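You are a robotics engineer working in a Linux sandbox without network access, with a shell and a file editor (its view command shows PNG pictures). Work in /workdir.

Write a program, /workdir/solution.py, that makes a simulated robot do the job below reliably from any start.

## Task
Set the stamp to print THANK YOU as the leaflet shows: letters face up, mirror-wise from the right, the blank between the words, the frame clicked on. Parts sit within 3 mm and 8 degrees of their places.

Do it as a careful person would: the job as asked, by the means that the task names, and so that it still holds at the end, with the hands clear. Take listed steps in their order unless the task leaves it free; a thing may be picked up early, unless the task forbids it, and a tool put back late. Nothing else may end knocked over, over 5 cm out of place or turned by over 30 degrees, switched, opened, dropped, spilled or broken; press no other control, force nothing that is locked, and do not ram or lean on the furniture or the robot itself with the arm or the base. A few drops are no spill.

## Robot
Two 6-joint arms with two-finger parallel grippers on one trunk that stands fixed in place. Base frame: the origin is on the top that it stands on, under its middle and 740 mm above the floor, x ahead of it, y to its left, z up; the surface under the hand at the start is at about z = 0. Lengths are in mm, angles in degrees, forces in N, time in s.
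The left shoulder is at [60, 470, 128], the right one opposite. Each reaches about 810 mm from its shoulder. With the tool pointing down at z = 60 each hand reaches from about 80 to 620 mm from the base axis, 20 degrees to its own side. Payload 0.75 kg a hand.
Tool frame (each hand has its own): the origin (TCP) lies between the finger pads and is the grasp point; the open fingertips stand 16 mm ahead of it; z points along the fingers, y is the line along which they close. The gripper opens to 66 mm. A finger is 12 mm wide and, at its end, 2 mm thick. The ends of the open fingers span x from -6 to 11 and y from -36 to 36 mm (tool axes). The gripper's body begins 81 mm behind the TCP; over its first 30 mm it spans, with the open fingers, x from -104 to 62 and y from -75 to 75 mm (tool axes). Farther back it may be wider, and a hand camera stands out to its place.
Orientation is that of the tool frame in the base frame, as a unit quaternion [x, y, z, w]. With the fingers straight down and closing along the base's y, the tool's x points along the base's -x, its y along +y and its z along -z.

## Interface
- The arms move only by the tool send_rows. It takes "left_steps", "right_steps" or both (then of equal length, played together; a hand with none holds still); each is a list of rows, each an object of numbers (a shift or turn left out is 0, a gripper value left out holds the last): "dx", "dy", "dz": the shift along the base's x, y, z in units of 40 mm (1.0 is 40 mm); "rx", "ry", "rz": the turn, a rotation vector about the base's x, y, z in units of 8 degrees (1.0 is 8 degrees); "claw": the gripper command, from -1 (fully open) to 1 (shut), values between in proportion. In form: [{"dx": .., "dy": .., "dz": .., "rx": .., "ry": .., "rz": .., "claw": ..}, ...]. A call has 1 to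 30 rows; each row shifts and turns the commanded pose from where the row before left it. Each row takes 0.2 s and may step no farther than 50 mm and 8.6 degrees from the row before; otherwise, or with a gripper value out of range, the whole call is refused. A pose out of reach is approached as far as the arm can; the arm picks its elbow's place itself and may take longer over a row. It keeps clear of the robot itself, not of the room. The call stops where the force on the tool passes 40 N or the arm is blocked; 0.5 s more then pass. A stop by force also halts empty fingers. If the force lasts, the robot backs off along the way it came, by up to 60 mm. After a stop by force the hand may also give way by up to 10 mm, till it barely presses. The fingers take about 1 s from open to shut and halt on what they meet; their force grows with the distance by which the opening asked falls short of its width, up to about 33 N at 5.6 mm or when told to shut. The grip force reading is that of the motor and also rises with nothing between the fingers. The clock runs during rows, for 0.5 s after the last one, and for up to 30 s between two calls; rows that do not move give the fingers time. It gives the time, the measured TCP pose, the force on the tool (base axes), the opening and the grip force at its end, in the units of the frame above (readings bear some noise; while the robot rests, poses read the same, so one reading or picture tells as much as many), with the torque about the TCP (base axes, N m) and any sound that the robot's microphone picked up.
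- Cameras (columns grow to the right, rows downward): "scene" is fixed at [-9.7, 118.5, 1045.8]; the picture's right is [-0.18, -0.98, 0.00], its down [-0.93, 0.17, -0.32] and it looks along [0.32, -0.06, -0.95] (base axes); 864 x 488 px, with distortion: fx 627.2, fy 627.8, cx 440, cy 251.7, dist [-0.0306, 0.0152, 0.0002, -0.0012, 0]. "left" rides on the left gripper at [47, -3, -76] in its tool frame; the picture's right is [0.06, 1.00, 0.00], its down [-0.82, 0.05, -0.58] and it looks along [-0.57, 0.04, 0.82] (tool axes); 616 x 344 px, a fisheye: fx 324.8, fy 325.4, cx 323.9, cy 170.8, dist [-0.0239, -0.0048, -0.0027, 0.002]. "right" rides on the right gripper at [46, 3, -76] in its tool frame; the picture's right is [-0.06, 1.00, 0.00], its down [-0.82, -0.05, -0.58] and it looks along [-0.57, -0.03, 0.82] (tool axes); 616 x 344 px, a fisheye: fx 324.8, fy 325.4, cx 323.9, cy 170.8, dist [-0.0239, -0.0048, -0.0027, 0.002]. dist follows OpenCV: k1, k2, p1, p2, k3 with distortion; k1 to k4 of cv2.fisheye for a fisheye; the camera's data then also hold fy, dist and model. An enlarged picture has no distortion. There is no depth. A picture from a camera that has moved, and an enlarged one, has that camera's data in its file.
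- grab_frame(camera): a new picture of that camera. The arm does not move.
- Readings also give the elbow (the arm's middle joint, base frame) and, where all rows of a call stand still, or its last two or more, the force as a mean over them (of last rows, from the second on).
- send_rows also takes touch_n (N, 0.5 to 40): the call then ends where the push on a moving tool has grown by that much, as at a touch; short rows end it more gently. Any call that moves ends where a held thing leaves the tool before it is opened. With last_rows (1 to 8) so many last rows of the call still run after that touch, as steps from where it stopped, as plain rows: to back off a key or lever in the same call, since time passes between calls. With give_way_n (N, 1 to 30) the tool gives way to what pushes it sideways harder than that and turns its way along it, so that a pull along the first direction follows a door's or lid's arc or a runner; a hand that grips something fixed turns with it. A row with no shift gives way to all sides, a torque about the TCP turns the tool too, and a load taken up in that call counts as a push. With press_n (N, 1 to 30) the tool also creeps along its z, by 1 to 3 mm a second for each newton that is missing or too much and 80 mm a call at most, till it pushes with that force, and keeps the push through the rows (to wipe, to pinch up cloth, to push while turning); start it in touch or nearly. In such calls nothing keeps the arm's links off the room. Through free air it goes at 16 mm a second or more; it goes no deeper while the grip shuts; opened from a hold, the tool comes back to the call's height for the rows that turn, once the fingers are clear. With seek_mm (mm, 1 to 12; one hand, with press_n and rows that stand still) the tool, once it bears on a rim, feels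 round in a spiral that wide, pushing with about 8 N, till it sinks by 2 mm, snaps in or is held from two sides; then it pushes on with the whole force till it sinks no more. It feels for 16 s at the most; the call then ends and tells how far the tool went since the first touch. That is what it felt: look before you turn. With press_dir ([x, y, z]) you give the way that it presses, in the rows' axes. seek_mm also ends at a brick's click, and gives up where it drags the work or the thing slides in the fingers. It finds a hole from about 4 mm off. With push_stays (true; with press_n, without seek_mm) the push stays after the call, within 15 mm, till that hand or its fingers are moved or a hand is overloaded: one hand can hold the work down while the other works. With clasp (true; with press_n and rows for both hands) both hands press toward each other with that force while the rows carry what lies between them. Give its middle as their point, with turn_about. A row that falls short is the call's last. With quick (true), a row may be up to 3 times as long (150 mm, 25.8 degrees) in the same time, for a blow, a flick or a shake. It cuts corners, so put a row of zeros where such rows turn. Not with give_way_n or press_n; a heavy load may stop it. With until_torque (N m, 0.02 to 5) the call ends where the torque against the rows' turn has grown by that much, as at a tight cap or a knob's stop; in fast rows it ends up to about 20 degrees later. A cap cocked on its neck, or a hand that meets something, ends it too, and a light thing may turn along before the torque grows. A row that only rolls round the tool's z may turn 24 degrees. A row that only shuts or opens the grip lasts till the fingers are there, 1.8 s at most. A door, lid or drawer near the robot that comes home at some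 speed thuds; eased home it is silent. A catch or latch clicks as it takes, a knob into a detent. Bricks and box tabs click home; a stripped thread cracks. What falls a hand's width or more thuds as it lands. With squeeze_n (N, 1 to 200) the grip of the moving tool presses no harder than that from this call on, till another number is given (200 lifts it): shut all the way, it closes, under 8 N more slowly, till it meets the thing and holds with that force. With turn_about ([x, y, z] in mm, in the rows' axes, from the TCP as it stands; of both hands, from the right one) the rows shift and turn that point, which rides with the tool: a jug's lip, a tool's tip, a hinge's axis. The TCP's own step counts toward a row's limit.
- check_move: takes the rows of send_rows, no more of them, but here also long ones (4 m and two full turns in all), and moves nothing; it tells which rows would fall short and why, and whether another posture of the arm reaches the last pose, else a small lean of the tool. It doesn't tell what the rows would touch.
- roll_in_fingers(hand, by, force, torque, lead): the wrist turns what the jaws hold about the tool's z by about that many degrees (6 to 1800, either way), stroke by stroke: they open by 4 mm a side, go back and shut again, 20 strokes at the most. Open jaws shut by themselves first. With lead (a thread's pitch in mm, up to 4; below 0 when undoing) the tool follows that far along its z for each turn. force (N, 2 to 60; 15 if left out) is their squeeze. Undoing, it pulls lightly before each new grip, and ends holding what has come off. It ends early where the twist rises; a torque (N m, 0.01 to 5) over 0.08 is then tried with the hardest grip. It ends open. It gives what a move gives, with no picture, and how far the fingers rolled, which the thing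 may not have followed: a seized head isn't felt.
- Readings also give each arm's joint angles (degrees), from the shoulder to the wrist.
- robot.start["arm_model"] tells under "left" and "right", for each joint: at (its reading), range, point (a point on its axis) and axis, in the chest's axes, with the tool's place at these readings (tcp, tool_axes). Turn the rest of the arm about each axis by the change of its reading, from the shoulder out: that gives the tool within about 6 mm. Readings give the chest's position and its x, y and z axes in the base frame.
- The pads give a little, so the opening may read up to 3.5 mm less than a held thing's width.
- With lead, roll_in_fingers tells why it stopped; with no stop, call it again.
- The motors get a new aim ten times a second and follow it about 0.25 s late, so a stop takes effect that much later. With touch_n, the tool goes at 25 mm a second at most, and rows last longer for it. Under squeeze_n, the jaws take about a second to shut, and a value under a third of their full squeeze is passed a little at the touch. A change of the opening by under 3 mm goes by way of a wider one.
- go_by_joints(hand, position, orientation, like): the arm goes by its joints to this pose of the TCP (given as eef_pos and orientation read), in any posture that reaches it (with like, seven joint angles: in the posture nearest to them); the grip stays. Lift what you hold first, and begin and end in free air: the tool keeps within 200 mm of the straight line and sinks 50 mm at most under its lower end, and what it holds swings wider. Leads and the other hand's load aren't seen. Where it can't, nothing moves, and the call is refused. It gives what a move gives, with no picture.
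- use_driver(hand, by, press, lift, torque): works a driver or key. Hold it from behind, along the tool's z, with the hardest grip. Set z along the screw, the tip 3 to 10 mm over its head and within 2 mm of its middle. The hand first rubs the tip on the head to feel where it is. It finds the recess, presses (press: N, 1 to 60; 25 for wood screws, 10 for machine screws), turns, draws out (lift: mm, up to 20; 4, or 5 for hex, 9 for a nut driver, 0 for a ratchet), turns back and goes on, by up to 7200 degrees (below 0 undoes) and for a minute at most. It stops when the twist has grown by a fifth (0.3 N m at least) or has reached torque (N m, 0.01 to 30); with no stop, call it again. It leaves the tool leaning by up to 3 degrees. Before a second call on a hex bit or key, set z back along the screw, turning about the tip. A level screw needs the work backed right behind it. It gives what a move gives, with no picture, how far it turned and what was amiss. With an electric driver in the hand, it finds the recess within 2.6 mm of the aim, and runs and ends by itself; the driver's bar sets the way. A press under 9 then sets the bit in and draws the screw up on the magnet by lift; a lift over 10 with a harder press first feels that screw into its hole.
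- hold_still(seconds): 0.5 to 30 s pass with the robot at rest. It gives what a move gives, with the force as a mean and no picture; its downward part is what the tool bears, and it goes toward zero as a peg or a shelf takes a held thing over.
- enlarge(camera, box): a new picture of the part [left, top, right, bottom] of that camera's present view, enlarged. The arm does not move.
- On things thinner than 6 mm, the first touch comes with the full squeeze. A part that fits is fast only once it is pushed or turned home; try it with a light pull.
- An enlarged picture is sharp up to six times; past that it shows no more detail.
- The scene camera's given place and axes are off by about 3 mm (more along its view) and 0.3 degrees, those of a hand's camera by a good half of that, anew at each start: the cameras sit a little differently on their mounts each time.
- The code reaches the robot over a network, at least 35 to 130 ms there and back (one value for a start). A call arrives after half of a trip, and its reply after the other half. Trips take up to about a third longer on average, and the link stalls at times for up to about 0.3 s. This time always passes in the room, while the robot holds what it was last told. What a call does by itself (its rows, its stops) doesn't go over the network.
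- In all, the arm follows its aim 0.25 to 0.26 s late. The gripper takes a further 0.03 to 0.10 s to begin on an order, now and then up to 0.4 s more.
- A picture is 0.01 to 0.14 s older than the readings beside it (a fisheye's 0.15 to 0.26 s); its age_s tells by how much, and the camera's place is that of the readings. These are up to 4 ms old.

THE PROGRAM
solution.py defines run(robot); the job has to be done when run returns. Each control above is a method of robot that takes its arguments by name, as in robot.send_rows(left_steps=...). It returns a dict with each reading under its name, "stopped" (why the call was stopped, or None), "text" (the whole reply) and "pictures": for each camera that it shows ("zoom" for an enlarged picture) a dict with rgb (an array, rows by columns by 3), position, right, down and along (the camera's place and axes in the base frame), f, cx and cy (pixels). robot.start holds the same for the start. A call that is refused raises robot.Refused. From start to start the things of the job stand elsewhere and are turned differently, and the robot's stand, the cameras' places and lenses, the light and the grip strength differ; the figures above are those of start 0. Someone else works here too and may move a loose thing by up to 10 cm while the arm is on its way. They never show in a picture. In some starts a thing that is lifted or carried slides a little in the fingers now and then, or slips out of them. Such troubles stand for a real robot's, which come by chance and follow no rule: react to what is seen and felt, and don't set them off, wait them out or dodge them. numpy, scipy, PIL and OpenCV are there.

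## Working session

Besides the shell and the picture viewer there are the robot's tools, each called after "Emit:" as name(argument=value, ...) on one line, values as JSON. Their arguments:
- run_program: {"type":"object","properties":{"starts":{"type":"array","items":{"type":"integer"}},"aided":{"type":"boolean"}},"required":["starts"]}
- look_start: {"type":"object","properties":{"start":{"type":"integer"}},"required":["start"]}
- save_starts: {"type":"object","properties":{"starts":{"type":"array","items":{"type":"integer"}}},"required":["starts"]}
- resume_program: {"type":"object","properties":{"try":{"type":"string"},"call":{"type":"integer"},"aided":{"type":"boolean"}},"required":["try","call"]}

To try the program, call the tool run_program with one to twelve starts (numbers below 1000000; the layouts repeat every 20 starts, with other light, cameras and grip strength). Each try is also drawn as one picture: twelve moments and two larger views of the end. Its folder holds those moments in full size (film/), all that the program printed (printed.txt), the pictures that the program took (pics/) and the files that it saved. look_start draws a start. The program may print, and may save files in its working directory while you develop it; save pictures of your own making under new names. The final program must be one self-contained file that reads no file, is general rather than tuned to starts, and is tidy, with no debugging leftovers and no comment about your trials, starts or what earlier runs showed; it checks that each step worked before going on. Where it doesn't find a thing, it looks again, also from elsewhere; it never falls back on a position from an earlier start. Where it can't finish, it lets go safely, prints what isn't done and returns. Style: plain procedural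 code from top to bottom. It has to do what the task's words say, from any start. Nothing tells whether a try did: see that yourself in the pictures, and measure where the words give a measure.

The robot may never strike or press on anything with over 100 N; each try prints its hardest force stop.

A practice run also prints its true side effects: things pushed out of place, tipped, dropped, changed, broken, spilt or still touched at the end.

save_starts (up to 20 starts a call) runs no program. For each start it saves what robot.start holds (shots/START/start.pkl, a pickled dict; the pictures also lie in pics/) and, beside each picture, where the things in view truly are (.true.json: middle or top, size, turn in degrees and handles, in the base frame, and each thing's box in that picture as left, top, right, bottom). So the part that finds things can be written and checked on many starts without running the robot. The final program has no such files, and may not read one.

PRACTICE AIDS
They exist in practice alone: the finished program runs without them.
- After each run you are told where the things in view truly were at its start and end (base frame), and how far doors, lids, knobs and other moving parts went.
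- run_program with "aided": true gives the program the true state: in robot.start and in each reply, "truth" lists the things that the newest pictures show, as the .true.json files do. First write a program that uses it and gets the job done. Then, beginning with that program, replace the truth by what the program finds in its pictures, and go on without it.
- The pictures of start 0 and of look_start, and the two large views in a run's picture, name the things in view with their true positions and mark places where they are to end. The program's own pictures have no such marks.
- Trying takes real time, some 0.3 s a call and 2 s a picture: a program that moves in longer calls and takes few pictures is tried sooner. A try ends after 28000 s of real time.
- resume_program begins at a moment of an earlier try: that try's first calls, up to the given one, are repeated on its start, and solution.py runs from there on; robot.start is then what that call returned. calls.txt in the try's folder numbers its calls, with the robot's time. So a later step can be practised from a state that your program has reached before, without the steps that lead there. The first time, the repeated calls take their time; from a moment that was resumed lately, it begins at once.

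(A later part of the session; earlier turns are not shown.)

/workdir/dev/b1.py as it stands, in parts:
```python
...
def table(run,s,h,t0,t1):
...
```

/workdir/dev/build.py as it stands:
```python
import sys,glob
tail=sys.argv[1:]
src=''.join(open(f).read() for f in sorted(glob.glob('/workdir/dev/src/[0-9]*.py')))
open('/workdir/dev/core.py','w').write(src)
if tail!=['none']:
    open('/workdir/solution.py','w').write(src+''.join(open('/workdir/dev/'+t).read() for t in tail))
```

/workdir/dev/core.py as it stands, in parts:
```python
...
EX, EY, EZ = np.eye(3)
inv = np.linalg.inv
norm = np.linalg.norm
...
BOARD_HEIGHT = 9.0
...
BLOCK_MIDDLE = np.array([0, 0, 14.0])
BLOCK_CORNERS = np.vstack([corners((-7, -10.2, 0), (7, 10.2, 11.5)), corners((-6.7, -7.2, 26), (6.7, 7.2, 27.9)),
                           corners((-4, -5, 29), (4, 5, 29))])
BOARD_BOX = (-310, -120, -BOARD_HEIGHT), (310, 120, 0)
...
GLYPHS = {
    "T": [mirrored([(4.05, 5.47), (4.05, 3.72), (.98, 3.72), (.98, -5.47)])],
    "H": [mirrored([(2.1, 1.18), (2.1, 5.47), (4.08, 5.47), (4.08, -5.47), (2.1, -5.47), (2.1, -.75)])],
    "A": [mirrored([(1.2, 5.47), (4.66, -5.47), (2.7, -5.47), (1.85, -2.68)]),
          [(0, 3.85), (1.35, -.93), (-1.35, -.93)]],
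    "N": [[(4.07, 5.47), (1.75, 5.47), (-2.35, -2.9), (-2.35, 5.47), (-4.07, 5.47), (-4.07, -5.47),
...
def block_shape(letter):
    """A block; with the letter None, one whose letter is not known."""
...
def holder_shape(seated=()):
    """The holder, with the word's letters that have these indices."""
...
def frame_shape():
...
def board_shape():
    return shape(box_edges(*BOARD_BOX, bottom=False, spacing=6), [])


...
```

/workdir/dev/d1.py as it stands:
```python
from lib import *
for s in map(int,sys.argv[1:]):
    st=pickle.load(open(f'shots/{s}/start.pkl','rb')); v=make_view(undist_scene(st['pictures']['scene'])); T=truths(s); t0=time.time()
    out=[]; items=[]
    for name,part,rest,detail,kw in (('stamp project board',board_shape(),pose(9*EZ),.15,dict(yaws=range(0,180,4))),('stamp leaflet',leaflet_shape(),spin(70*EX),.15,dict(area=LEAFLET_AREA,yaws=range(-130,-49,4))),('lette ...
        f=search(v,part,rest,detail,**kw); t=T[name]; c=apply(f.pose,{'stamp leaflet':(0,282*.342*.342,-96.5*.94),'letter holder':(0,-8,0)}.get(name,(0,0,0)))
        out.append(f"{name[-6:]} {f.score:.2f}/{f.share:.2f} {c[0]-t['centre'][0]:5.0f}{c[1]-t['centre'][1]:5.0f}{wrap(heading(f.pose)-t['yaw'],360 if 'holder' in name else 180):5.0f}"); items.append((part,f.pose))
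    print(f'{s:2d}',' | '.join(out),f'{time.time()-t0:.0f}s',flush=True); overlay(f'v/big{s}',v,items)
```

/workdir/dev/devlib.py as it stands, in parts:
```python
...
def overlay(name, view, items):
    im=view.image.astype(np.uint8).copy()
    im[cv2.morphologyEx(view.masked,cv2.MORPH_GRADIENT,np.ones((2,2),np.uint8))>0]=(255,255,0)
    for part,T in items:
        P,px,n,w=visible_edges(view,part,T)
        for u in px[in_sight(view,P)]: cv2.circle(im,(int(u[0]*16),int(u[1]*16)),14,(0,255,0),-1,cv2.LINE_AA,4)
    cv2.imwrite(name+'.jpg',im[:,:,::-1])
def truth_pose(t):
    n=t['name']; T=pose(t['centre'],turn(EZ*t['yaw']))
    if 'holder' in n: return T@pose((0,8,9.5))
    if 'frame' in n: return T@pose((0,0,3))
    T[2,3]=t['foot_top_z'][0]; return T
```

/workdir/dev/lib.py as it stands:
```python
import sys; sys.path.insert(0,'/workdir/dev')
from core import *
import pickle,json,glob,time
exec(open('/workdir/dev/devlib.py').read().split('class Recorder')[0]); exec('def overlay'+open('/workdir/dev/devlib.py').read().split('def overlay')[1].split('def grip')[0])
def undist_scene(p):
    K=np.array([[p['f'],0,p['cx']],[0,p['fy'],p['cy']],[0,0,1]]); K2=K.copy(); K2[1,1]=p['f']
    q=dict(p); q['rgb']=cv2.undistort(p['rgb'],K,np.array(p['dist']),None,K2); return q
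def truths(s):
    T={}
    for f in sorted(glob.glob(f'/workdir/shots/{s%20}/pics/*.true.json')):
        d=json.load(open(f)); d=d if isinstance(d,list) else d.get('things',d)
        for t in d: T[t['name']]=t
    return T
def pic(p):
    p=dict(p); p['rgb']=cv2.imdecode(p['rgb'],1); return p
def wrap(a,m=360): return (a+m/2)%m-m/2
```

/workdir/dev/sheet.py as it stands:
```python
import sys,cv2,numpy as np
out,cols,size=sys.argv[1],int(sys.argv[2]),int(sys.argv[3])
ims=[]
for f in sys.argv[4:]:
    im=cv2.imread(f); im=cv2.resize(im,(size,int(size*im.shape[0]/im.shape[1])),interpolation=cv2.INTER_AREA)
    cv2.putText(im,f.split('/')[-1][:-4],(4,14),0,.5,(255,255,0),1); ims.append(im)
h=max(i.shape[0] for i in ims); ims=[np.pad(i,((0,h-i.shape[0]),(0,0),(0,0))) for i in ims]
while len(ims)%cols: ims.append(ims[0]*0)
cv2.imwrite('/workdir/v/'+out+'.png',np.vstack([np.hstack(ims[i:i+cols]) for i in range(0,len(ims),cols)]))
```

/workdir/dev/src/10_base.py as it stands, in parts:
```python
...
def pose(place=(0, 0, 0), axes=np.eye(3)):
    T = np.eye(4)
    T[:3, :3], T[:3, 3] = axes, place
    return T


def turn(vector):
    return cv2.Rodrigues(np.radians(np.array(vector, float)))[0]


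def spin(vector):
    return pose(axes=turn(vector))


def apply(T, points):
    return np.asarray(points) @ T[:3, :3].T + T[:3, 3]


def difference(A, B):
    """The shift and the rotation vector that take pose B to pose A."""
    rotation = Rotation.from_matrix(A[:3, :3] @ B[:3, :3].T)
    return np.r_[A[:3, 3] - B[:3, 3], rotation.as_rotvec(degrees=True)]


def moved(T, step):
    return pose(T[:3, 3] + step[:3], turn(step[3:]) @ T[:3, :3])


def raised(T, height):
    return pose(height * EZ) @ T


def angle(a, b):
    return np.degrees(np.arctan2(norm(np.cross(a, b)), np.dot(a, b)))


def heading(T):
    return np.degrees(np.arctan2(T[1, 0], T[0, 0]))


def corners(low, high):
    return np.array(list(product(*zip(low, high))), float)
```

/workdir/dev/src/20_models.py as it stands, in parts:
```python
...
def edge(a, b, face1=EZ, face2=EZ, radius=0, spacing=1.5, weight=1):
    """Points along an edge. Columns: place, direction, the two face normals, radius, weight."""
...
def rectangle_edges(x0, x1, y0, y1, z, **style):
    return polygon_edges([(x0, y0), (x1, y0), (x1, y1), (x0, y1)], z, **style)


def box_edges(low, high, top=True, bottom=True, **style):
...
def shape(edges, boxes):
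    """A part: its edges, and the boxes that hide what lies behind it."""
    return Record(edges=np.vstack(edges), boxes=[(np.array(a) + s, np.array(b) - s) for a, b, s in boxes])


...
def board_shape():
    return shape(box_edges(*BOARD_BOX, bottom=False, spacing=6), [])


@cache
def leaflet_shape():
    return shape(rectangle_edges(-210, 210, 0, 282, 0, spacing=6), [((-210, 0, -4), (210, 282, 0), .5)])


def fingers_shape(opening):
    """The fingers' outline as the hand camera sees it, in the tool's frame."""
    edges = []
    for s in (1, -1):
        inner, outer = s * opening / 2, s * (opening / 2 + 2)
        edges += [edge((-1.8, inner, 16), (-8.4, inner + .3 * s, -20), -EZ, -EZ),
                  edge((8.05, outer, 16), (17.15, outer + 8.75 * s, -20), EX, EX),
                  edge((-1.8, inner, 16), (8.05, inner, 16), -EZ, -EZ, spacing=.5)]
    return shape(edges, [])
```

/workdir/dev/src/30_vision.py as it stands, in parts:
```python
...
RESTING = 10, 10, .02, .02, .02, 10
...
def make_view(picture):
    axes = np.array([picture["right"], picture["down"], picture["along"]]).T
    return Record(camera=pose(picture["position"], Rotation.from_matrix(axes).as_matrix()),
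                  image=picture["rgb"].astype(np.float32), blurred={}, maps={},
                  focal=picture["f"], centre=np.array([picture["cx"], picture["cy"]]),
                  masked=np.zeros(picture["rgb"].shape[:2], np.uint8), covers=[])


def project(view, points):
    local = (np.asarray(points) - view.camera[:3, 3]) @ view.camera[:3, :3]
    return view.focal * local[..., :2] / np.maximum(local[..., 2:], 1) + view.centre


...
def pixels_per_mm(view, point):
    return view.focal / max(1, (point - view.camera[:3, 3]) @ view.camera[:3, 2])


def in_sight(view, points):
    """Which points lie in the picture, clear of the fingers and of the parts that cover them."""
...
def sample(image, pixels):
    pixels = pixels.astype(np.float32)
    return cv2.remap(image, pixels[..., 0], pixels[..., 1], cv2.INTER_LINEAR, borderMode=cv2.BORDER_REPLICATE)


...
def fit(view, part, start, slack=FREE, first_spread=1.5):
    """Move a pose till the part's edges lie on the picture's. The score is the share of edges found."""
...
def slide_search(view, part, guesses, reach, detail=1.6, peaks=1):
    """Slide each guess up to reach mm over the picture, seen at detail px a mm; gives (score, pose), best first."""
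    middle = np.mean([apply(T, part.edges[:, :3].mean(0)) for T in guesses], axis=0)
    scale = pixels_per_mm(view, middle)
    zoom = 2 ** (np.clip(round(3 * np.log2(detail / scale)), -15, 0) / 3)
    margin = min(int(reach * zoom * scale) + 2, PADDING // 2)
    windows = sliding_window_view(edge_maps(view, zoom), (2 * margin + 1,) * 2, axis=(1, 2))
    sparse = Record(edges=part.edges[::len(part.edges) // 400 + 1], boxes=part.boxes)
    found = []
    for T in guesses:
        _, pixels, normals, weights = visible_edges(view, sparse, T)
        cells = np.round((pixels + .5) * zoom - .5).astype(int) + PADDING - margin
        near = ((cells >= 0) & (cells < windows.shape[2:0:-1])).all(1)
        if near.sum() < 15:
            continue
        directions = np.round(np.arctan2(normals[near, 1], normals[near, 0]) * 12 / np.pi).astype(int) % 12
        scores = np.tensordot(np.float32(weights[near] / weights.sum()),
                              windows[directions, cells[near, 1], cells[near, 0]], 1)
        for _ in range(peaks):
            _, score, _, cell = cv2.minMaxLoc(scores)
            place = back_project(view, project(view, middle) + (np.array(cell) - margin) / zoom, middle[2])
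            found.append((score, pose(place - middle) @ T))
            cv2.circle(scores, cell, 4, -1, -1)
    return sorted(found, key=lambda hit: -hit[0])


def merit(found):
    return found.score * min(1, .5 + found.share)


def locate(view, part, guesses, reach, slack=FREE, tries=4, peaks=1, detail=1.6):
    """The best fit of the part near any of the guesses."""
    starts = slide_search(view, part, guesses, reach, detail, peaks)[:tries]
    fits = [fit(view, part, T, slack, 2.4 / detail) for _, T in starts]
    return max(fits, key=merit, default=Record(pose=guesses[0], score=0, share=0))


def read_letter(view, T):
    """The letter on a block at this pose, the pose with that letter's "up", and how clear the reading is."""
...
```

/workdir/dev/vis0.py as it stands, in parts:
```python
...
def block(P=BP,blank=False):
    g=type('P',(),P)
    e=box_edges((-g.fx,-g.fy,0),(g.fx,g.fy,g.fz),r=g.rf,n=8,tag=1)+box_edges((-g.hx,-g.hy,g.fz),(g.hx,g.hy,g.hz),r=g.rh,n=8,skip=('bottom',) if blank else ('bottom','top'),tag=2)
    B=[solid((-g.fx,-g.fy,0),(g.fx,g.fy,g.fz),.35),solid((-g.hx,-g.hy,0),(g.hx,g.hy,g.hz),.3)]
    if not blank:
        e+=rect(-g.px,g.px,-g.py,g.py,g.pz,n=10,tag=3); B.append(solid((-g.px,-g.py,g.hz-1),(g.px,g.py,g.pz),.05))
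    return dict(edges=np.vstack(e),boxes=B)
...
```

View /workdir/v/leaf.png

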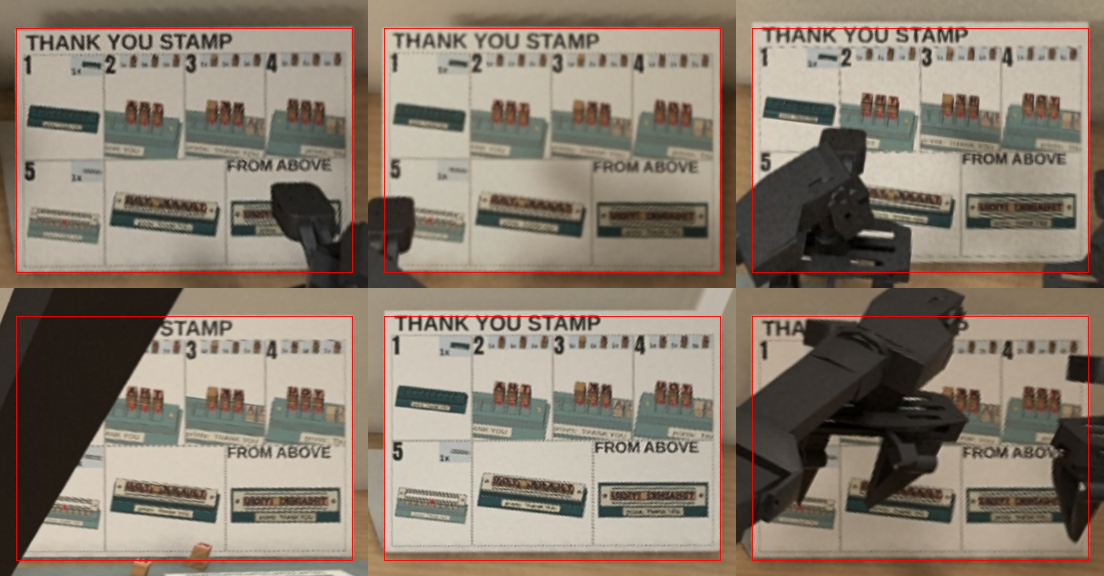

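```bash
cd /workdir; python - <<'E'
p='dev/src/20_models.py'; s=open(p).read()
a=s.index('@cache\ndef leaflet_shape'); b=s.index('def fingers_shape')
s=s[:a]+'''@cache
def leaflet_shape():
    edges = rectangle_edges(-210, 210, 0, 305, 0, spacing=6) + rectangle_edges(55, 196, 53, 97, 0, spacing=6)
    rules = (-201, 142, 201, 142), (-100, 8, -100, 274), (51, 8, 51, 142), (0, 142, 0, 274), (100, 142, 100, 274)
    edges += [edge((x0, y0, 0), (x1, y1, 0), spacing=12) for x0, y0, x1, y1 in rules]
    return shape(edges, [((-210, 0, -4), (210, 305, 0), .5)])


'''+s[b:]
open(p,'w').write(s)
E
sed -i 's/spin(70\*EX)/spin(60*EX)/; s/(0,282\*.342\*.342,-96.5\*.94)/(0,96.5*.5,-96.5*.866)/' dev/d1.py
sed -i "s/,('letter holder',holder_shape(),pose(32\*EZ),.3,{}),('retaining frame',frame_shape(),pose(23\*EZ),.3,dict(yaws=range(0,180,5))))/)/" dev/d1.py
python dev/build.py none; export OMP_NUM_THREADS=1; (python dev/d1.py 0 1 2 3 4 5 6 7 8 9 > /tmp/a.txt & python dev/d1.py 10 11 12 13 14 15 16 17 18 19 > /tmp/b.txt; wait); cat /tmp/a.txt /tmp/b.txt
```

```text
 0  board 0.56/1.00     2    1    0 | eaflet 0.63/0.78     1    1   -2 2s
 1  board 0.66/1.00    -6    5   -0 | eaflet 0.63/0.80    -4    6    0 2s
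 2  board 0.75/1.00     2    4    0 | eaflet 0.64/1.00     9    1   -0 3s
 3  board 0.66/1.00     2    6    1 | eaflet 0.62/1.00    15   -9   -1 2s
 4  board 0.71/1.00     0    4    0 | eaflet 0.59/0.77     1    4   -1 2s
 5  board 0.67/1.00     1    2   -0 | eaflet 0.64/0.95    -1    2   -0 2s
 6  board 0.77/1.00     0   -1    0 | eaflet 0.58/1.00    -1   -0   -0 3s
 7  board 0.72/1.00     3    4   -0 | eaflet 0.57/0.91     1    4    0 2s
 8  board 0.67/1.00    -4   -3   -0 | eaflet 0.67/1.00    -3   -4    0 2s
 9  board 0.77/1.00     0   -3   -0 | eaflet 0.73/1.00     2   -3   -0 2s
10  board 0.68/1.00    -1   -3    0 | eaflet 0.67/0.80    -2   -3   -2 2s
11  board 0.74/1.00    -1    3   -0 | eaflet 0.60/0.78     0    6    0 2s
12  board 0.73/1.00    -7   -1   -0 | eaflet 0.71/1.00    -6   -2    0 2s
13  board 0.78/1.00     2    1    0 | eaflet 0.62/0.82    -6    2   -0 2s
14  board 0.77/1.00    -0    2   -0 | eaflet 0.62/0.87    -2    0   -1 2s
15  board 0.76/1.00    10    0   -0 | eaflet 0.66/1.00    12   -1    0 2s
16  board 0.62/1.00     0   -0   -0 | eaflet 0.58/0.95     3    1   -0 3s
17  board 0.68/1.00     8    2    0 | eaflet 0.56/0.87    13    2   -1 3s
18  board 0.74/1.00     8   -1    0 | eaflet 0.65/0.98    14   -0    0 2s
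19  board 0.60/1.00     6   -1    0 | eaflet 0.45/0.78    11  145   -5 2s
```

```bash
cd /workdir; sed -i 's/cv2.circle(scores, cell, 4, -1, -1)/cv2.circle(scores, cell, 6, -1, -1)/' dev/src/30_vision.py; cat > dev/src/50_survey.py <<'E'


# ---------------------------------------------------------------- finding the things

WORK_AREA = (30, -420), (540, 420)
LEAFLET_AREA = (400, -300), (700, 300)
BLOCK_COUNT = len(GLYPHS) + 1


def grid(step, area=WORK_AREA):
    axes = [np.linspace(a, b, 2 * int(np.ceil((b - a) / step)) + 1)[1::2] for a, b in zip(*area)]
    return np.array([(x, y, 0) for x, y in product(*axes)])


def headings(place, rest, yaws):
    return [pose(place) @ spin(yaw * EZ) @ rest for yaw in yaws]


def turned(T, yaws):
    return [moved(T, np.r_[0, 0, 0, yaw * EZ]) for yaw in yaws]


def middle_of(T):
    return apply(T, BLOCK_MIDDLE)


def board_margin(job, points):
    """How far inside the board's outline the points lie."""
    return (BOARD_BOX[1][:2] - abs(apply(inv(job.board), points)[..., :2])).min(-1)


def surface(job, point):
    return BOARD_HEIGHT if board_margin(job, point) > 0 else 0.


def resting(T, height=0):
    """A block's pose, lowered or lifted onto a surface."""
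    return raised(T, height - apply(T, BLOCK_CORNERS)[:, 2].min())


def resting_poses(place, toppled=True):
    """The ways in which a block can rest with its middle over a place, leaving out those that look alike."""
    ways = [(0 * EX, 180)] + toppled * [(90 * EY, 360), (101 * EX, 360), (180 * EX, 180)]
    return [T for tilt, stop in ways
            for T in headings(place, resting(spin(tilt) @ pose(-BLOCK_MIDDLE)), range(0, stop, 15))]


def search(view, part, rest, detail, area=WORK_AREA, yaws=range(0, 360, 5)):
    """The best fit of a large part that rests anywhere in the area."""
    hits = [hit for place in grid(110, area)
            for hit in slide_search(view, part, headings(place, rest, yaws), 65, detail)[:3]]
    hits = sorted(hits, key=lambda hit: -hit[0])[:12]
    fits = [locate(view, part, turned(T, (-3, -1.5, 0, 1.5, 3)), 5 / detail, RESTING, 1, 1, 2 * detail)
            for _, T in hits]
    return max(fits, key=merit, default=Record(pose=rest, score=0, share=0))


def is_wooden(view, T):
    points = apply(T, corners((-4, -4, 5), (4, 4, 22)))
    red, green, blue = sample(view.image, project(view, points)[None])[0].mean(0)
    return red > 1.1 * green and red > 1.3 * blue


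def find_blocks(view, guesses, reach, slack):
    """The blocks near these groups of guessed poses, the best fit first."""
    hits = [hit for group in guesses for hit in slide_search(view, block_shape(None), group, reach, 1.2, 2)]
    heaps = []
    for score, T in sorted((hit for hit in hits if hit[0] > .2), key=lambda hit: -hit[0]):
        heap = next((heap for heap in heaps if norm(middle_of(heap[0]) - middle_of(T)) < 12), None)
        if heap is not None:
            heap.append(T)
        elif is_wooden(view, T) and in_sight(view, apply(T, BLOCK_CORNERS)).mean() > .3:
            heaps.append([T])
    blocks = []
    for heap in heaps:
        fits = [fit(view, block_shape(letter), T, slack, 2) for T in heap[:5] for letter in (None, "blank")]
        found = max(fits, key=merit)
        letter, T, clarity = read_letter(view, found.pose)
        blocks.append(Record(pose=T, letter=letter, clarity=clarity, score=merit(found), rough=len(heap)))
    return sorted(blocks, key=lambda block: -block.score)


def scene_view(job, low, high):
    """An enlarged part of the scene camera's picture."""
    size = np.array(job.scene.masked.shape[::-1])
    box = [int(value) for value in (*np.clip(low, 0, size - 40), *np.clip(high, 40, size))]
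    view = make_view(job.robot.enlarge(camera="scene", box=box)["pictures"]["zoom"])
    view.camera = job.levelling @ view.camera
    return view


def scene_closeup(job, part, T):
    pixels = project(job.scene, apply(T, part.edges[:, :3]))
    return scene_view(job, pixels.min(0) - 20, pixels.max(0) + 20)


def scene_tiles(job):
    """Enlarged pictures that cover the work area, with the places that each one shows."""
    places = grid(30)
    places = places[in_sight(job.scene, places)]
    pixels, scale = project(job.scene, places), pixels_per_mm(job.scene, places.mean(0))
    size = np.array(job.scene.masked.shape[::-1]) * max(scale / 2.2, 1 / 6)
    overlap = 40 * scale
    low, high = pixels.min(0) - overlap / 2, pixels.max(0) + overlap / 2
    counts = np.ceil((high - low - overlap) / (size - overlap)).astype(int)
    for corner in product(*map(np.linspace, low, high - size, counts)):
        if (abs(pixels - corner - size / 2) < size / 2 - overlap / 2).all(1).any():
            yield scene_view(job, corner, corner + size)


def level_scene(job):
    """Find the board, and correct the scene camera's pose so that the board lies flat on the table."""
    whole = scene_view(job, (0, 0), job.scene.masked.shape[::-1])
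    rough = search(whole, board_shape(), pose(BOARD_HEIGHT * EZ), .15, yaws=range(0, 180, 4))
    found = fit(scene_closeup(job, board_shape(), rough.pose), board_shape(), rough.pose, (8, 8, 8, .3, .3, 1), 6)
    job.board = pose((*found.pose[:2, 3], BOARD_HEIGHT), turn(heading(found.pose) * EZ))
    job.levelling = job.board @ inv(found.pose)
    return found.score
E
cat >> dev/lib.py <<'E'
class Fake:
    """scene camera from the tiles of run 005"""
    def __init__(s,n):
        s.start=pickle.load(open(f'/workdir/shots/{n}/start.pkl','rb')); s.truth,am,log=pickle.load(open(f'/workdir/runs/005_start{n}/log.pkl','rb'))
        s.full=undist_scene([e[3] for e in log if e[0]=='pic' and e[2]=='full'][0]); s.tiles=[e[3] for e in log if e[0]=='pic' and e[2]=='tile']; s.n=0
    def enlarge(s,camera,box):
        s.n+=1; p=s.full; w=max(box[2]-box[0],(box[3]-box[1])*16/9); k=864/w; c=np.array([box[0]+box[2],box[1]+box[3]])/2
        q=dict(p,f=p['f']*k,cx=431.5+(p['cx']-c[0])*k,cy=242.5+(p['cy']-c[1])*k); im=np.zeros((486,864,3),np.uint8)
        for t in [p]+s.tiles:
            z=q['f']/t['f']; src=t['rgb'] if z>.8 else cv2.GaussianBlur(t['rgb'],(0,0),.4/z)
            M=np.float32([[z,0,q['cx']-z*t['cx']],[0,z,q['cy']-z*t['cy']]]); m=np.zeros(src.shape[:2],np.uint8); m[2:-2,2:-2]=1
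            m=cv2.warpAffine(m,M,(864,486),flags=0)>0; im[m]=cv2.warpAffine(src,M,(864,486),flags=cv2.INTER_CUBIC)[m]
        q['rgb']=im; return dict(pictures=dict(zoom=q))
E
cat > dev/d4.py <<'E'
from lib import *
for s in map(int,sys.argv[1:]):
    r=Fake(s); job=Record(robot=r,scene=make_view(r.start['pictures']['scene']),levelling=np.eye(4)); T=r.truth; t0=time.time()
    sc=level_scene(job); print(s,'board',round(sc,2),job.board[:3,3],difference(job.levelling@pose((340,0,0)),pose((340,0,0))))
    whole=scene_view(job,(0,0),(864,488))
    lf=search(whole,leaflet_shape(),spin(60*EX),.15,LEAFLET_AREA,range(-130,-49,4))
    h=search(whole,holder_shape(),pose(32*EZ),.3); h=locate(scene_closeup(job,holder_shape(),h.pose),holder_shape(),turned(h.pose,(-2,0,2)),8)
    whole.covers=[(holder_shape(),h.pose),(leaflet_shape(),lf.pose)]
    f=search(whole,frame_shape(),pose(23*EZ),.3,yaws=range(0,180,5)); f=locate(scene_closeup(job,frame_shape(),f.pose),frame_shape(),turned(f.pose,(-2,0,2)),8)
    print(' holder',round(h.score,2),difference(h.pose,truth_pose(T['letter holder'])),'frame',round(f.score,2),difference(f.pose,truth_pose(T['retaining frame']))[:5],'leaf',round(lf.score,2))
    B=[]
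    for k,v in enumerate(scene_tiles(job)):
        v.covers=whole.covers+[(frame_shape(),f.pose)]
        P=grid(60); px=project(v,P); m=35*pixels_per_mm(v,P.mean(0)); P=P[((px>-m)&(px<np.array([864,486])+m)).all(1)]
        bl=find_blocks(v,[resting_poses(p+EZ*surface(job,p)) for p in P],33,RESTING); B+=bl
        overlay(f'v/tile{s}_{k}',v,[(block_shape(None),b.pose) for b in bl if b.score>.4])
    print(' pictures',r.n,f'{time.time()-t0:.0f}s',len(B))
    used=set()
    for n,t in T.items():
        if 'block' not in n: continue
        c=[b for b in B if norm(middle_of(b.pose)[:2]-t['centre'][:2])<22]; used|={id(b) for b in c}
        if not c: print('  MISSED',n,t['centre']); continue
        b=max(c,key=lambda b:b.score); print(f"  {n.split()[1][:1] if 'letter' in n else '_'}{b.letter} s{b.score:.2f} c{b.clarity:.1f} d{norm(middle_of(b.pose)[:2]-t['centre'][:2]):.0f} t{angle(b.pose[:3,2],EZ):.0f}/{t['tilt']}"+(f" y{wrap(heading(b.pose)-t['yaw']):.0f}" if not t['tilt'] else ''),end=';')
    print('\n  false',sorted([(round(float(b.score),2),middle_of(b.pose)[:2].astype(int).tolist()) for b in B if id(b) not in used])[::-1][:4],flush=True)
E
python dev/build.py none; export OMP_NUM_THREADS=1; (python dev/d4.py 1 3 7 > /tmp/a.txt 2>&1 & python dev/d4.py 11 14 18 > /tmp/b.txt 2>&1; wait); cat /tmp/a.txt /tmp/b.txt
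```

```text
1 board 0.93 [332.3 -20.8   9. ] [ 0.1  0.  -1.9  0.1 -0.3  0. ]
 holder 0.92 [-8.3  4.6 -1.7 -0.6 -3.9  0.3] frame 0.94 [-7.   4.  -2.  -0.4  1.3] leaf 0.7
 pictures 17 40s 138
  tT s0.79 c1.0 d9 t0/0 y-1;  hH s0.82 c1.0 d9 t0/0 y0;  aA s0.86 c1.0 d9 t0/0 y0;  nN s0.84 c1.0 d8 t0/0 y0;  kNone s0.81 c0.0 d9 t0/0 y179;  _blank s0.84 c0.7 d9 t0/0 y-1;  yNone s0.81 c0.0 d9 t0/0 y-1;  oO s0.84 c1.0 d9 t0/0 y-179;  uU s0.83 c1.0 d8 t0/0 y0;  sS s0.82 c1.0 d9 t0/0 y-1;  lL s0.76 c1.0 d9 t0/0 y-2;  eE s0.79 c1.0 d9 t0/0 y-2;
  false [(0.6, [137, 65]), (0.59, [173, 79]), (0.5, [97, 49]), (0.46, [461, -4])]
3 board 0.72 [344.9 -84.4   9. ] [-0.  -0.  -0.7 -0.1  0.2  0. ]
 holder 0.9 [-0.3 -0.   1.6  0.   0.3 -0.3] frame 0.81 [ 5.1 -4.3 -1.9 -0.6 -0.4] leaf 0.56
 pictures 11 66s 388
  tNone s0.73 c0.0 d2 t0/0 y-178;  hH s0.75 c1.0 d17 t90/90;  aNone s0.84 c0.0 d2 t0/0 y-179;  nblank s0.85 c0.6 d22 t101/0 y-170;  kK s0.81 c0.4 d1 t0/0 y-0;  _T s0.90 c0.2 d0 t0/0 y0;  yY s0.84 c1.0 d14 t0/0 y-1;  oO s0.81 c0.4 d7 t101/100;  uU s0.83 c0.2 d3 t0/0 y-0;  lNone s0.81 c0.0 d3 t0/0 y-1;  eNone s0.80 c0.0 d3 t0/0 y-179;  sS s0.82 c0.5 d1 t0/0 y1;
  false [(0.78, [473, -17]), (0.78, [243, -157]), (0.76, [175, -39]), (0.75, [174, -39])]
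7 board 0.93 [344.2 -20.8   9. ] [-0.  -0.   4.8 -0.2  0.1  0. ]
 holder 0.93 [ 3.3  3.7  0.5  0.2 -3.8  0.2] frame 0.94 [ 5.4  3.6 -2.5 -0.4  0.7] leaf 0.7
 pictures 19 47s 120
  tT s0.77 c1.0 d9 t0/0 y-0;  hH s0.80 c1.0 d6 t0/0 y1;  aA s0.79 c1.0 d6 t0/0 y-1;  nN s0.81 c1.0 d6 t0/0 y2;  kK s0.81 c1.0 d6 t0/0 y-0;  _None s0.76 c0.0 d7 t101/102;  yNone s0.56 c0.0 d4 t180/0 y-2;  oO s0.82 c1.0 d6 t0/0 y180;  uNone s0.81 c0.0 d6 t101/100;  sS s0.82 c1.0 d6 t0/0 y-1;  lL s0.74 c1.0 d6 t0/0 y1;  eE s0.74 c1.0 d6 t0/0 y1;
  false [(0.51, [512, -417]), (0.48, [505, 140]), (0.47, [499, 140]), (0.47, [493, 140])]
11 board 0.95 [339.9  -7.1   9. ] [ 0.  -0.   2.5 -0.  -0.1 -0. ]
 holder 0.92 [-1.2  2.8  0.7 -0.1  0.2 -0.1] frame 0.93 [ 0.5  3.4 -4.  -0.7  2.3] leaf 0.71
 pictures 17 48s 140
  tT s0.78 c1.0 d4 t0/0 y0;  hH s0.86 c1.0 d5 t0/0 y179;  aA s0.81 c1.0 d3 t0/0 y-1;  nN s0.83 c1.0 d5 t0/0 y0;  kK s0.76 c1.0 d2 t0/0 y-2;  _None s0.93 c0.0 d4 t90/90;  yY s0.81 c1.0 d3 t0/0 y-2;  oNone s0.85 c0.0 d3 t90/90;  uU s0.80 c1.0 d5 t0/0 y0;  sS s0.82 c1.0 d5 t0/0 y-0;  lL s0.76 c1.0 d3 t0/0 y2;  eE s0.74 c1.0 d3 t0/0 y-2;
  false [(0.53, [480, 120]), (0.46, [43, 38]), (0.44, [469, 132]), (0.41, [42, 420])]
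14 board 0.95 [339.1 -23.5   9. ] [ 0.  -0.   0.6 -0.  -0.1 -0. ]
 holder 0.93 [-1.   1.6  0.3 -0.2 -0.4 -0.4] frame 0.95 [-0.1  1.  -2.3 -1.2  1.3] leaf 0.71
 pictures 17 42s 97
  tT s0.85 c1.0 d1 t0/0 y0;  hNone s0.86 c0.0 d1 t90/90;  aA s0.84 c1.0 d3 t0/0 y-1;  nN s0.88 c1.0 d2 t0/0 y-179;  kK s0.81 c1.0 d2 t0/0 y-1;  _None s0.96 c0.0 d1 t0/0 y179;  yNone s0.65 c0.0 d4 t180/0 y-179;  oNone s0.85 c0.0 d2 t0/0 y-1;  uU s0.83 c1.0 d2 t0/0 y-0;  sS s0.84 c1.0 d2 t0/0 y-1;  lL s0.86 c1.0 d2 t0/0 y-1;  eE s0.81 c1.0 d3 t0/0 y0;
  false [(0.5, [540, -337]), (0.5, [504, -420]), (0.46, [57, -3]), (0.38, [41, -26])]
18 board 0.89 [343.1 -22.    9. ] [-0.  -0.  -5.  -0.   0.2  0. ]
 holder 0.91 [ 4.1  2.5 -0.4 -0.1  0.  -0.3] frame 0.92 [ 5.5  1.8 -2.7 -0.2 -0.4] leaf 0.77
 pictures 17 54s 187
  tT s0.83 c0.9 d11 t0/0 y-2;  hH s0.90 c1.0 d4 t0/0 y0;  aNone s0.90 c0.0 d12 t90/90;  nN s0.87 c1.0 d4 t0/0 y1;  kblank s0.82 c0.6 d14 t0/0 y171;  _blank s0.84 c0.7 d3 t0/0 y179;  yY s0.81 c1.0 d6 t0/0 y-1;  oO s0.86 c0.9 d5 t0/0 y1;  uU s0.82 c1.0 d4 t0/0 y1;  lNone s0.83 c0.0 d5 t0/0 y2;  sNone s0.94 c0.0 d3 t0/0 y179;  eE s0.79 c0.9 d5 t0/0 y-2;
  false [(0.59, [455, 92]), (0.57, [455, 92]), (0.56, [455, 92]), (0.53, [522, -428])]
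```

```bash
cd /workdir; ls v/tile3_* | wc -l; python dev/sheet.py t3 2 700 v/tile3_0.jpg v/tile3_1.jpg v/tile3_2.jpg v/tile3_3.jpg v/tile3_4.jpg v/tile3_5.jpg
```

```text
6
```

View /workdir/v/t3.png

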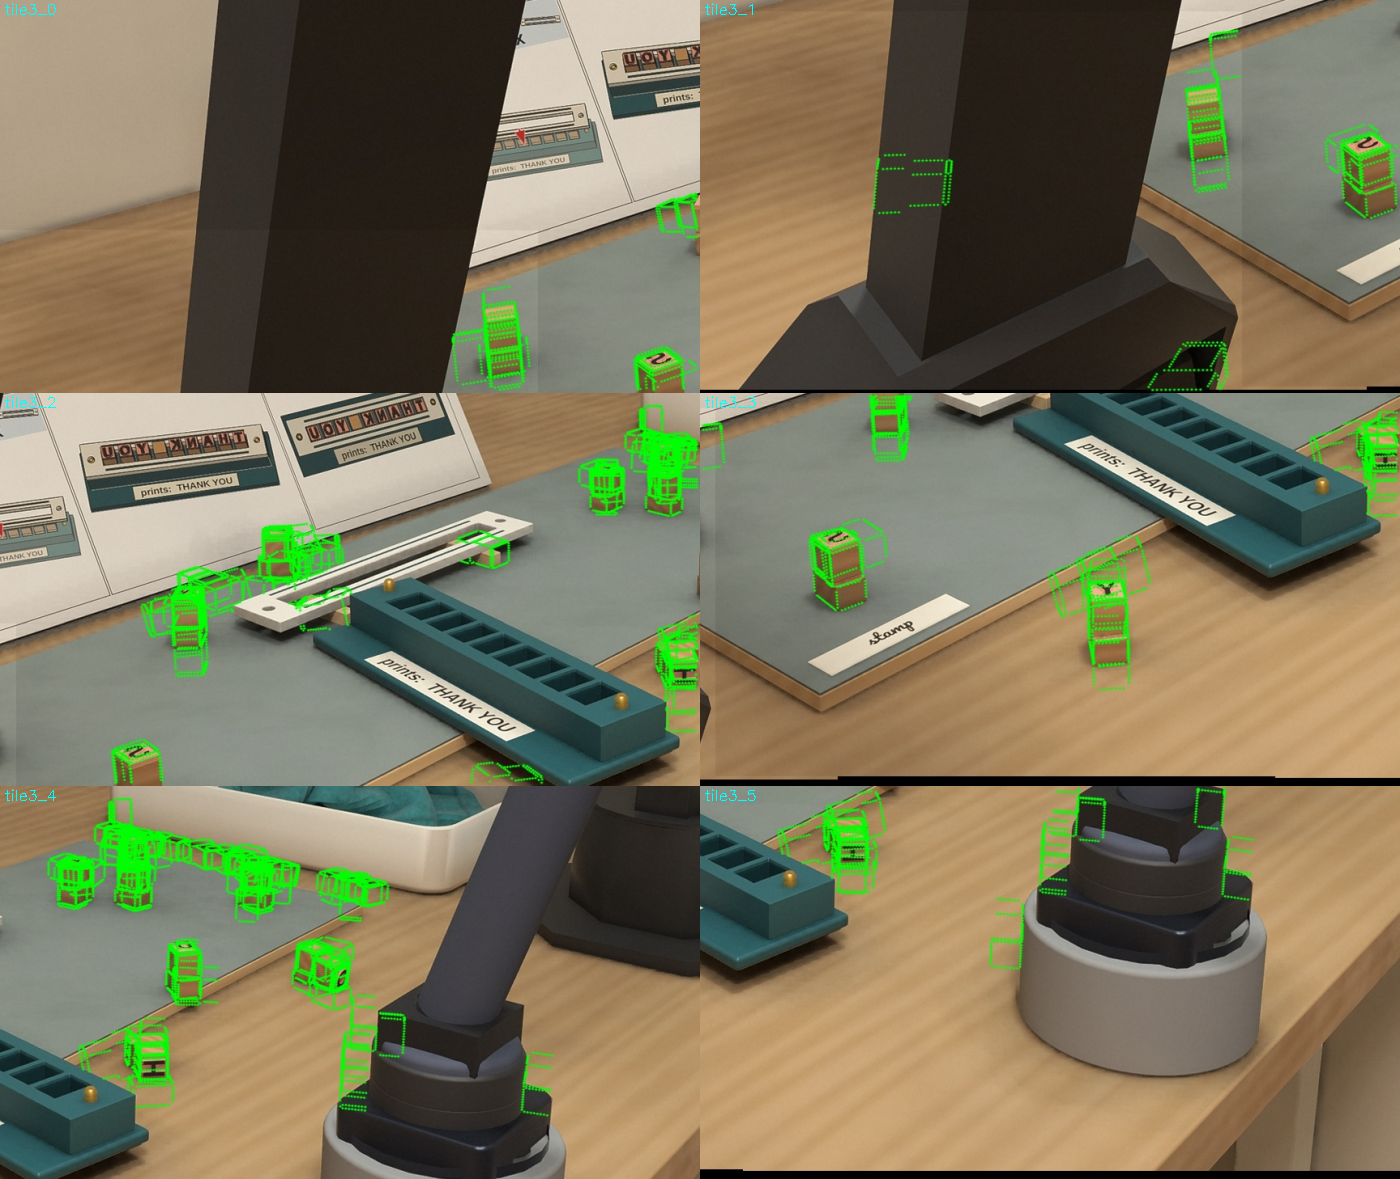

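```bash
cd /workdir; python - <<'E'
p='dev/src/50_survey.py'; s=open(p).read()
a=s.index('def find_blocks'); b=s.index('def scene_view')
s=s[:a]+'''def gap_in_view(view, A, B):
    """How far apart two blocks seem in a picture, in mm."""
    return norm(project(view, middle_of(A)) - project(view, middle_of(B))) / pixels_per_mm(view, middle_of(A))


def find_blocks(view, guesses, reach, slack):
    """The blocks near these groups of guessed poses, the best fit first."""
    hits = [hit for group in guesses for hit in slide_search(view, block_shape(None), group, reach, 1.2, 2)]
    heaps = []
    for sc, T in sorted((hit for hit in hits if hit[0] > .22), key=lambda hit: -hit[0])[:600]:
        heap = next((heap for heap in heaps if gap_in_view(view, heap[0], T) < 11), None)
        if heap is not None:
            heap.append(T)
        elif is_wooden(view, T) and in_sight(view, apply(T, BLOCK_CORNERS)).mean() > .3:
            heaps.append([T]); ROUGH[id(T)]=sc
    blocks = []
    for heap in heaps:
        if any(gap_in_view(view, block.pose, heap[0]) < 16 for block in blocks):
            continue
        fits = sorted((fit(view, block_shape(None), T, slack, 2) for T in heap[:5]), key=merit)
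        found = max([fits[-1]] + [fit(view, block_shape("blank"), rough.pose, slack) for rough in fits[-2:]], key=merit)
        if merit(found) > .5 and is_wooden(view, found.pose):
            letter, T, clarity = read_letter(view, found.pose)
            blocks.append(Record(pose=T, letter=letter, clarity=clarity, score=merit(found), share=found.share, rough=ROUGH[id(heap[0])]))
    return sorted(blocks, key=lambda block: -block.score)
ROUGH={}

'''+s[b:]
s=s.replace("max(scale / 2.2, 1 / 6)","max(scale / 2.1, 1 / 6)").replace("WORK_AREA = (30, -420), (540, 420)","WORK_AREA = (40, -410), (520, 410)")
open(p,'w').write(s)
p='dev/src/20_models.py'; s=open(p).read()
s=s.replace('''    return shape(box_edges(*BOARD_BOX, bottom=False, spacing=6), [])''','''    edges = []
    for s, z in product((1, -1), (0, -BOARD_HEIGHT)):
        edges += [edge((-310, 120 * s, z), (310, 120 * s, z), EY * s, EY * s if z else EZ, spacing=10),
                  edge((310 * s, -120, z), (310 * s, 120, z), EX * s, EX * s if z else EZ, spacing=4)]
    return shape(edges, [])''')
open(p,'w').write(s)
s=open('dev/d4.py').read()
s=s.replace("b=max(c,key=lambda b:b.score);","b=max(c,key=lambda b:b.score*b.share);").replace("s{b.score:.2f} c","s{b.score:.2f} r{b.rough:.2f} c").replace("(round(float(b.score),2),","(round(float(b.score),2),round(float(b.share),1),round(float(b.rough),2),")
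open('dev/d4.py','w').write(s)
E
python dev/build.py none; export OMP_NUM_THREADS=1; (python dev/d4.py 1 3 7 > /tmp/a.txt 2>&1 & python dev/d4.py 11 14 18 > /tmp/b.txt 2>&1; wait); cat /tmp/a.txt /tmp/b.txt | grep -v holder
```

```text
1 board 0.83 [332.3 -20.8   9. ] [ 0.   0.  -2.   0.1 -0.3  0. ]
 pictures 17 47s 38
  tT s0.79 r0.49 c1.0 d9 t0/0 y-1;  hH s0.83 r0.56 c1.0 d9 t0/0 y0;  aA s0.87 r0.55 c1.0 d9 t0/0 y0;  nN s0.84 r0.47 c1.0 d9 t0/0 y1;  kK s0.79 r0.51 c1.0 d9 t0/0 y-3;  _blank s0.83 r0.47 c0.7 d9 t0/0 y0;  yY s0.81 r0.53 c1.0 d9 t0/0 y-1;  oO s0.84 r0.60 c1.0 d9 t0/0 y-179;  uU s0.82 r0.58 c1.0 d8 t0/0 y0;  sS s0.82 r0.54 c1.0 d9 t0/0 y-1;  lL s0.77 r0.52 c1.0 d9 t0/0 y-2;  eE s0.80 r0.52 c1.0 d9 t0/0 y-2;
  false [(0.7, 0.7, 0.44, [183, 83]), (0.6, 1.0, 0.44, [171, 78]), (0.6, 1.0, 0.44, [169, 77]), (0.56, 0.7, 0.43, [95, 48])]
3 board 0.5 [ 351.7 -249.6    9. ] [-0.  -0.   1.  -0.3  0.1  0. ]
 pictures 11 38s 35
  tNone s0.73 r0.48 c0.0 d11 t0/0 y-178;  hH s0.77 r0.43 c1.0 d13 t90/90;  aNone s0.83 r0.55 c0.0 d9 t0/0 y-179;  nblank s0.54 r0.25 c0.6 d7 t101/0 y-170;  kL s0.81 r0.50 c0.4 d4 t0/0 y-0;  _None s0.71 r0.70 c0.0 d12 t180/0 y180;  yY s0.80 r0.52 c0.9 d3 t0/0 y1;  oO s0.81 r0.39 c0.2 d12 t101/100;  uU s0.82 r0.50 c0.1 d8 t0/0 y0;  lNone s0.78 r0.50 c0.0 d9 t0/0 y-2;  eNone s0.79 r0.41 c0.0 d10 t0/0 y-178;  sE s0.68 r0.56 c0.0 d20 t0/0 y2;
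  false [(0.81, 0.9, 0.39, [433, 80]), (0.7, 1.0, 0.61, [432, 79]), (0.69, 1.0, 0.6, [432, 79]), (0.68, 1.0, 0.6, [432, 79])]
7 board 0.87 [344.3 -20.8   9. ] [-0.  -0.   5.  -0.2  0.1  0. ]
 pictures 16 37s 23
  tT s0.78 r0.56 c1.0 d9 t0/0 y-0;  hL s0.63 r0.48 c0.0 d7 t0/0 y-88;  aA s0.80 r0.58 c1.0 d6 t0/0 y-1;  nN s0.82 r0.48 c1.0 d6 t0/0 y2;  kK s0.81 r0.56 c1.0 d6 t0/0 y-1;  _None s0.77 r0.33 c0.0 d7 t101/102;  yH s0.59 r0.41 c0.0 d6 t0/0 y-90;  oO s0.81 r0.58 c1.0 d6 t0/0 y180;  uNone s0.79 r0.56 c0.0 d6 t101/100;  sS s0.82 r0.54 c1.0 d6 t0/0 y-0;  lL s0.75 r0.53 c1.0 d6 t0/0 y-2;  eE s0.75 r0.51 c1.0 d6 t0/0 y1;
  false []
11 board 0.93 [339.9  -7.1   9. ] [ 0.  -0.   2.5 -0.  -0.1 -0. ]
 pictures 14 39s 31
  tT s0.78 r0.53 c1.0 d4 t0/0 y0;  hH s0.86 r0.71 c1.0 d5 t0/0 y179;  aA s0.82 r0.50 c1.0 d3 t0/0 y-1;  nN s0.83 r0.64 c1.0 d5 t0/0 y0;  kK s0.77 r0.44 c1.0 d2 t0/0 y-1;  _None s0.93 r0.50 c0.0 d4 t90/90;  yY s0.82 r0.48 c1.0 d3 t0/0 y-2;  oNone s0.87 r0.64 c0.0 d3 t90/90;  uU s0.81 r0.62 c1.0 d5 t0/0 y1;  sS s0.82 r0.47 c1.0 d5 t0/0 y-1;  lL s0.77 r0.55 c1.0 d3 t0/0 y2;  eE s0.76 r0.53 c1.0 d3 t0/0 y-3;
  false [(0.63, 0.7, 0.44, [386, 61]), (0.6, 0.4, 0.29, [386, 61])]
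14 board 0.85 [339.1 -23.5   9. ] [ 0.  -0.   0.6 -0.  -0.1 -0. ]
 pictures 17 38s 27
  tT s0.85 r0.71 c1.0 d1 t0/0 y1;  hNone s0.87 r0.64 c0.0 d1 t90/90;  aA s0.85 r0.50 c1.0 d3 t0/0 y-1;  nN s0.88 r0.70 c1.0 d2 t0/0 y-179;  kK s0.82 r0.47 c1.0 d2 t0/0 y-2;  _blank s0.90 r0.72 c0.6 d1 t0/0 y179;  MISSED letter y block [167.0, -9.0, 15.0]
  oO s0.87 r0.55 c1.0 d2 t0/0 y-1;  uU s0.82 r0.50 c1.0 d2 t0/0 y0;  sS s0.84 r0.50 c1.0 d2 t0/0 y-1;  lL s0.82 r0.48 c1.0 d2 t0/0 y-2;  eE s0.83 r0.52 c1.0 d3 t0/0 y-0;
  false []
18 board 0.81 [345.5 -24.2   9. ] [-0.   0.  -2.3  0.   0.1 -0. ]
 pictures 14 37s 25
  tT s0.83 r0.48 c0.9 d9 t0/0 y-2;  hH s0.90 r0.56 c0.9 d6 t0/0 y1;  aNone s0.89 r0.50 c0.0 d10 t90/90;  nN s0.86 r0.65 c1.0 d6 t0/0 y0;  kK s0.80 r0.53 c1.0 d5 t0/0 y1;  _None s0.78 r0.53 c0.0 d3 t180/0 y-180;  yY s0.76 r0.48 c1.0 d5 t0/0 y1;  oO s0.85 r0.63 c0.9 d5 t0/0 y-0;  uU s0.83 r0.53 c1.0 d5 t0/0 y1;  lL s0.81 r0.54 c0.8 d6 t0/0 y1;  sS s0.87 r0.68 c1.0 d5 t0/0 y1;  eE s0.80 r0.53 c0.9 d6 t0/0 y-2;
  false []
```

```bash
cd /workdir; cat > dev/d5.py <<'E'
from lib import *
outs=[]
for s,ns in ((7,('letter h block','letter y block')),(14,('letter y block',)),(18,('blank spacer block',)),(3,('letter s block','letter n block','blank spacer block'))):
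    r=Fake(s); job=Record(robot=r,scene=make_view(r.start['pictures']['scene']),levelling=np.eye(4))
    for n in ns:
        c=project(job.scene,np.array(r.truth[n]['centre'])); v=scene_view(job,c-[120,68],c+[120,68]); u=project(v,np.array(r.truth[n]['centre'])).astype(int)
        u=np.clip(u,[50,50],[810,430]); outs.append(cv2.resize(v.image[u[1]-50:u[1]+50,u[0]-50:u[0]+50,::-1].astype(np.uint8),None,fx=2,fy=2,interpolation=cv2.INTER_CUBIC))
cv2.imwrite('v/miss.png',np.hstack(outs))
r=Fake(3); job=Record(robot=r,scene=make_view(r.start['pictures']['scene']),levelling=np.eye(4))
whole=scene_view(job,(0,0),(864,488)); t=r.truth['stamp project board']; T=pose((*t['centre'][:2],9),turn(EZ*t['yaw']))
f=locate(whole,board_shape(),turned(T,(-1.5,0,1.5)),33,RESTING,1,1,.3); print(f.score,f.share,f.pose[:3,3], slide_search(whole,board_shape(),[T],30,.15)[0][0])
g=search(whole, board_shape(), pose(BOARD_HEIGHT * EZ), .15, yaws=range(0, 180, 4)); print(g.score,g.share,g.pose[:3,3],slide_search(whole,board_shape(),[g.pose],30,.15)[0][0])
overlay('v/b3',whole,[(board_shape(),f.pose)])
a=cv2.imread('v/b3.jpg'); m=cv2.imread('v/miss.png'); cv2.imwrite('v/miss.png',np.vstack([m,np.pad(a,((0,0),(0,m.shape[1]-864),(0,0)))]))
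E
python dev/d5.py
```

```text
0.5563325766466618 1.0 [351.4 -38.6   9. ] 0.4313538670539856
0.48866070867098527 1.0 [ 347.2 -246.9    9. ] 0.4000466763973236
```

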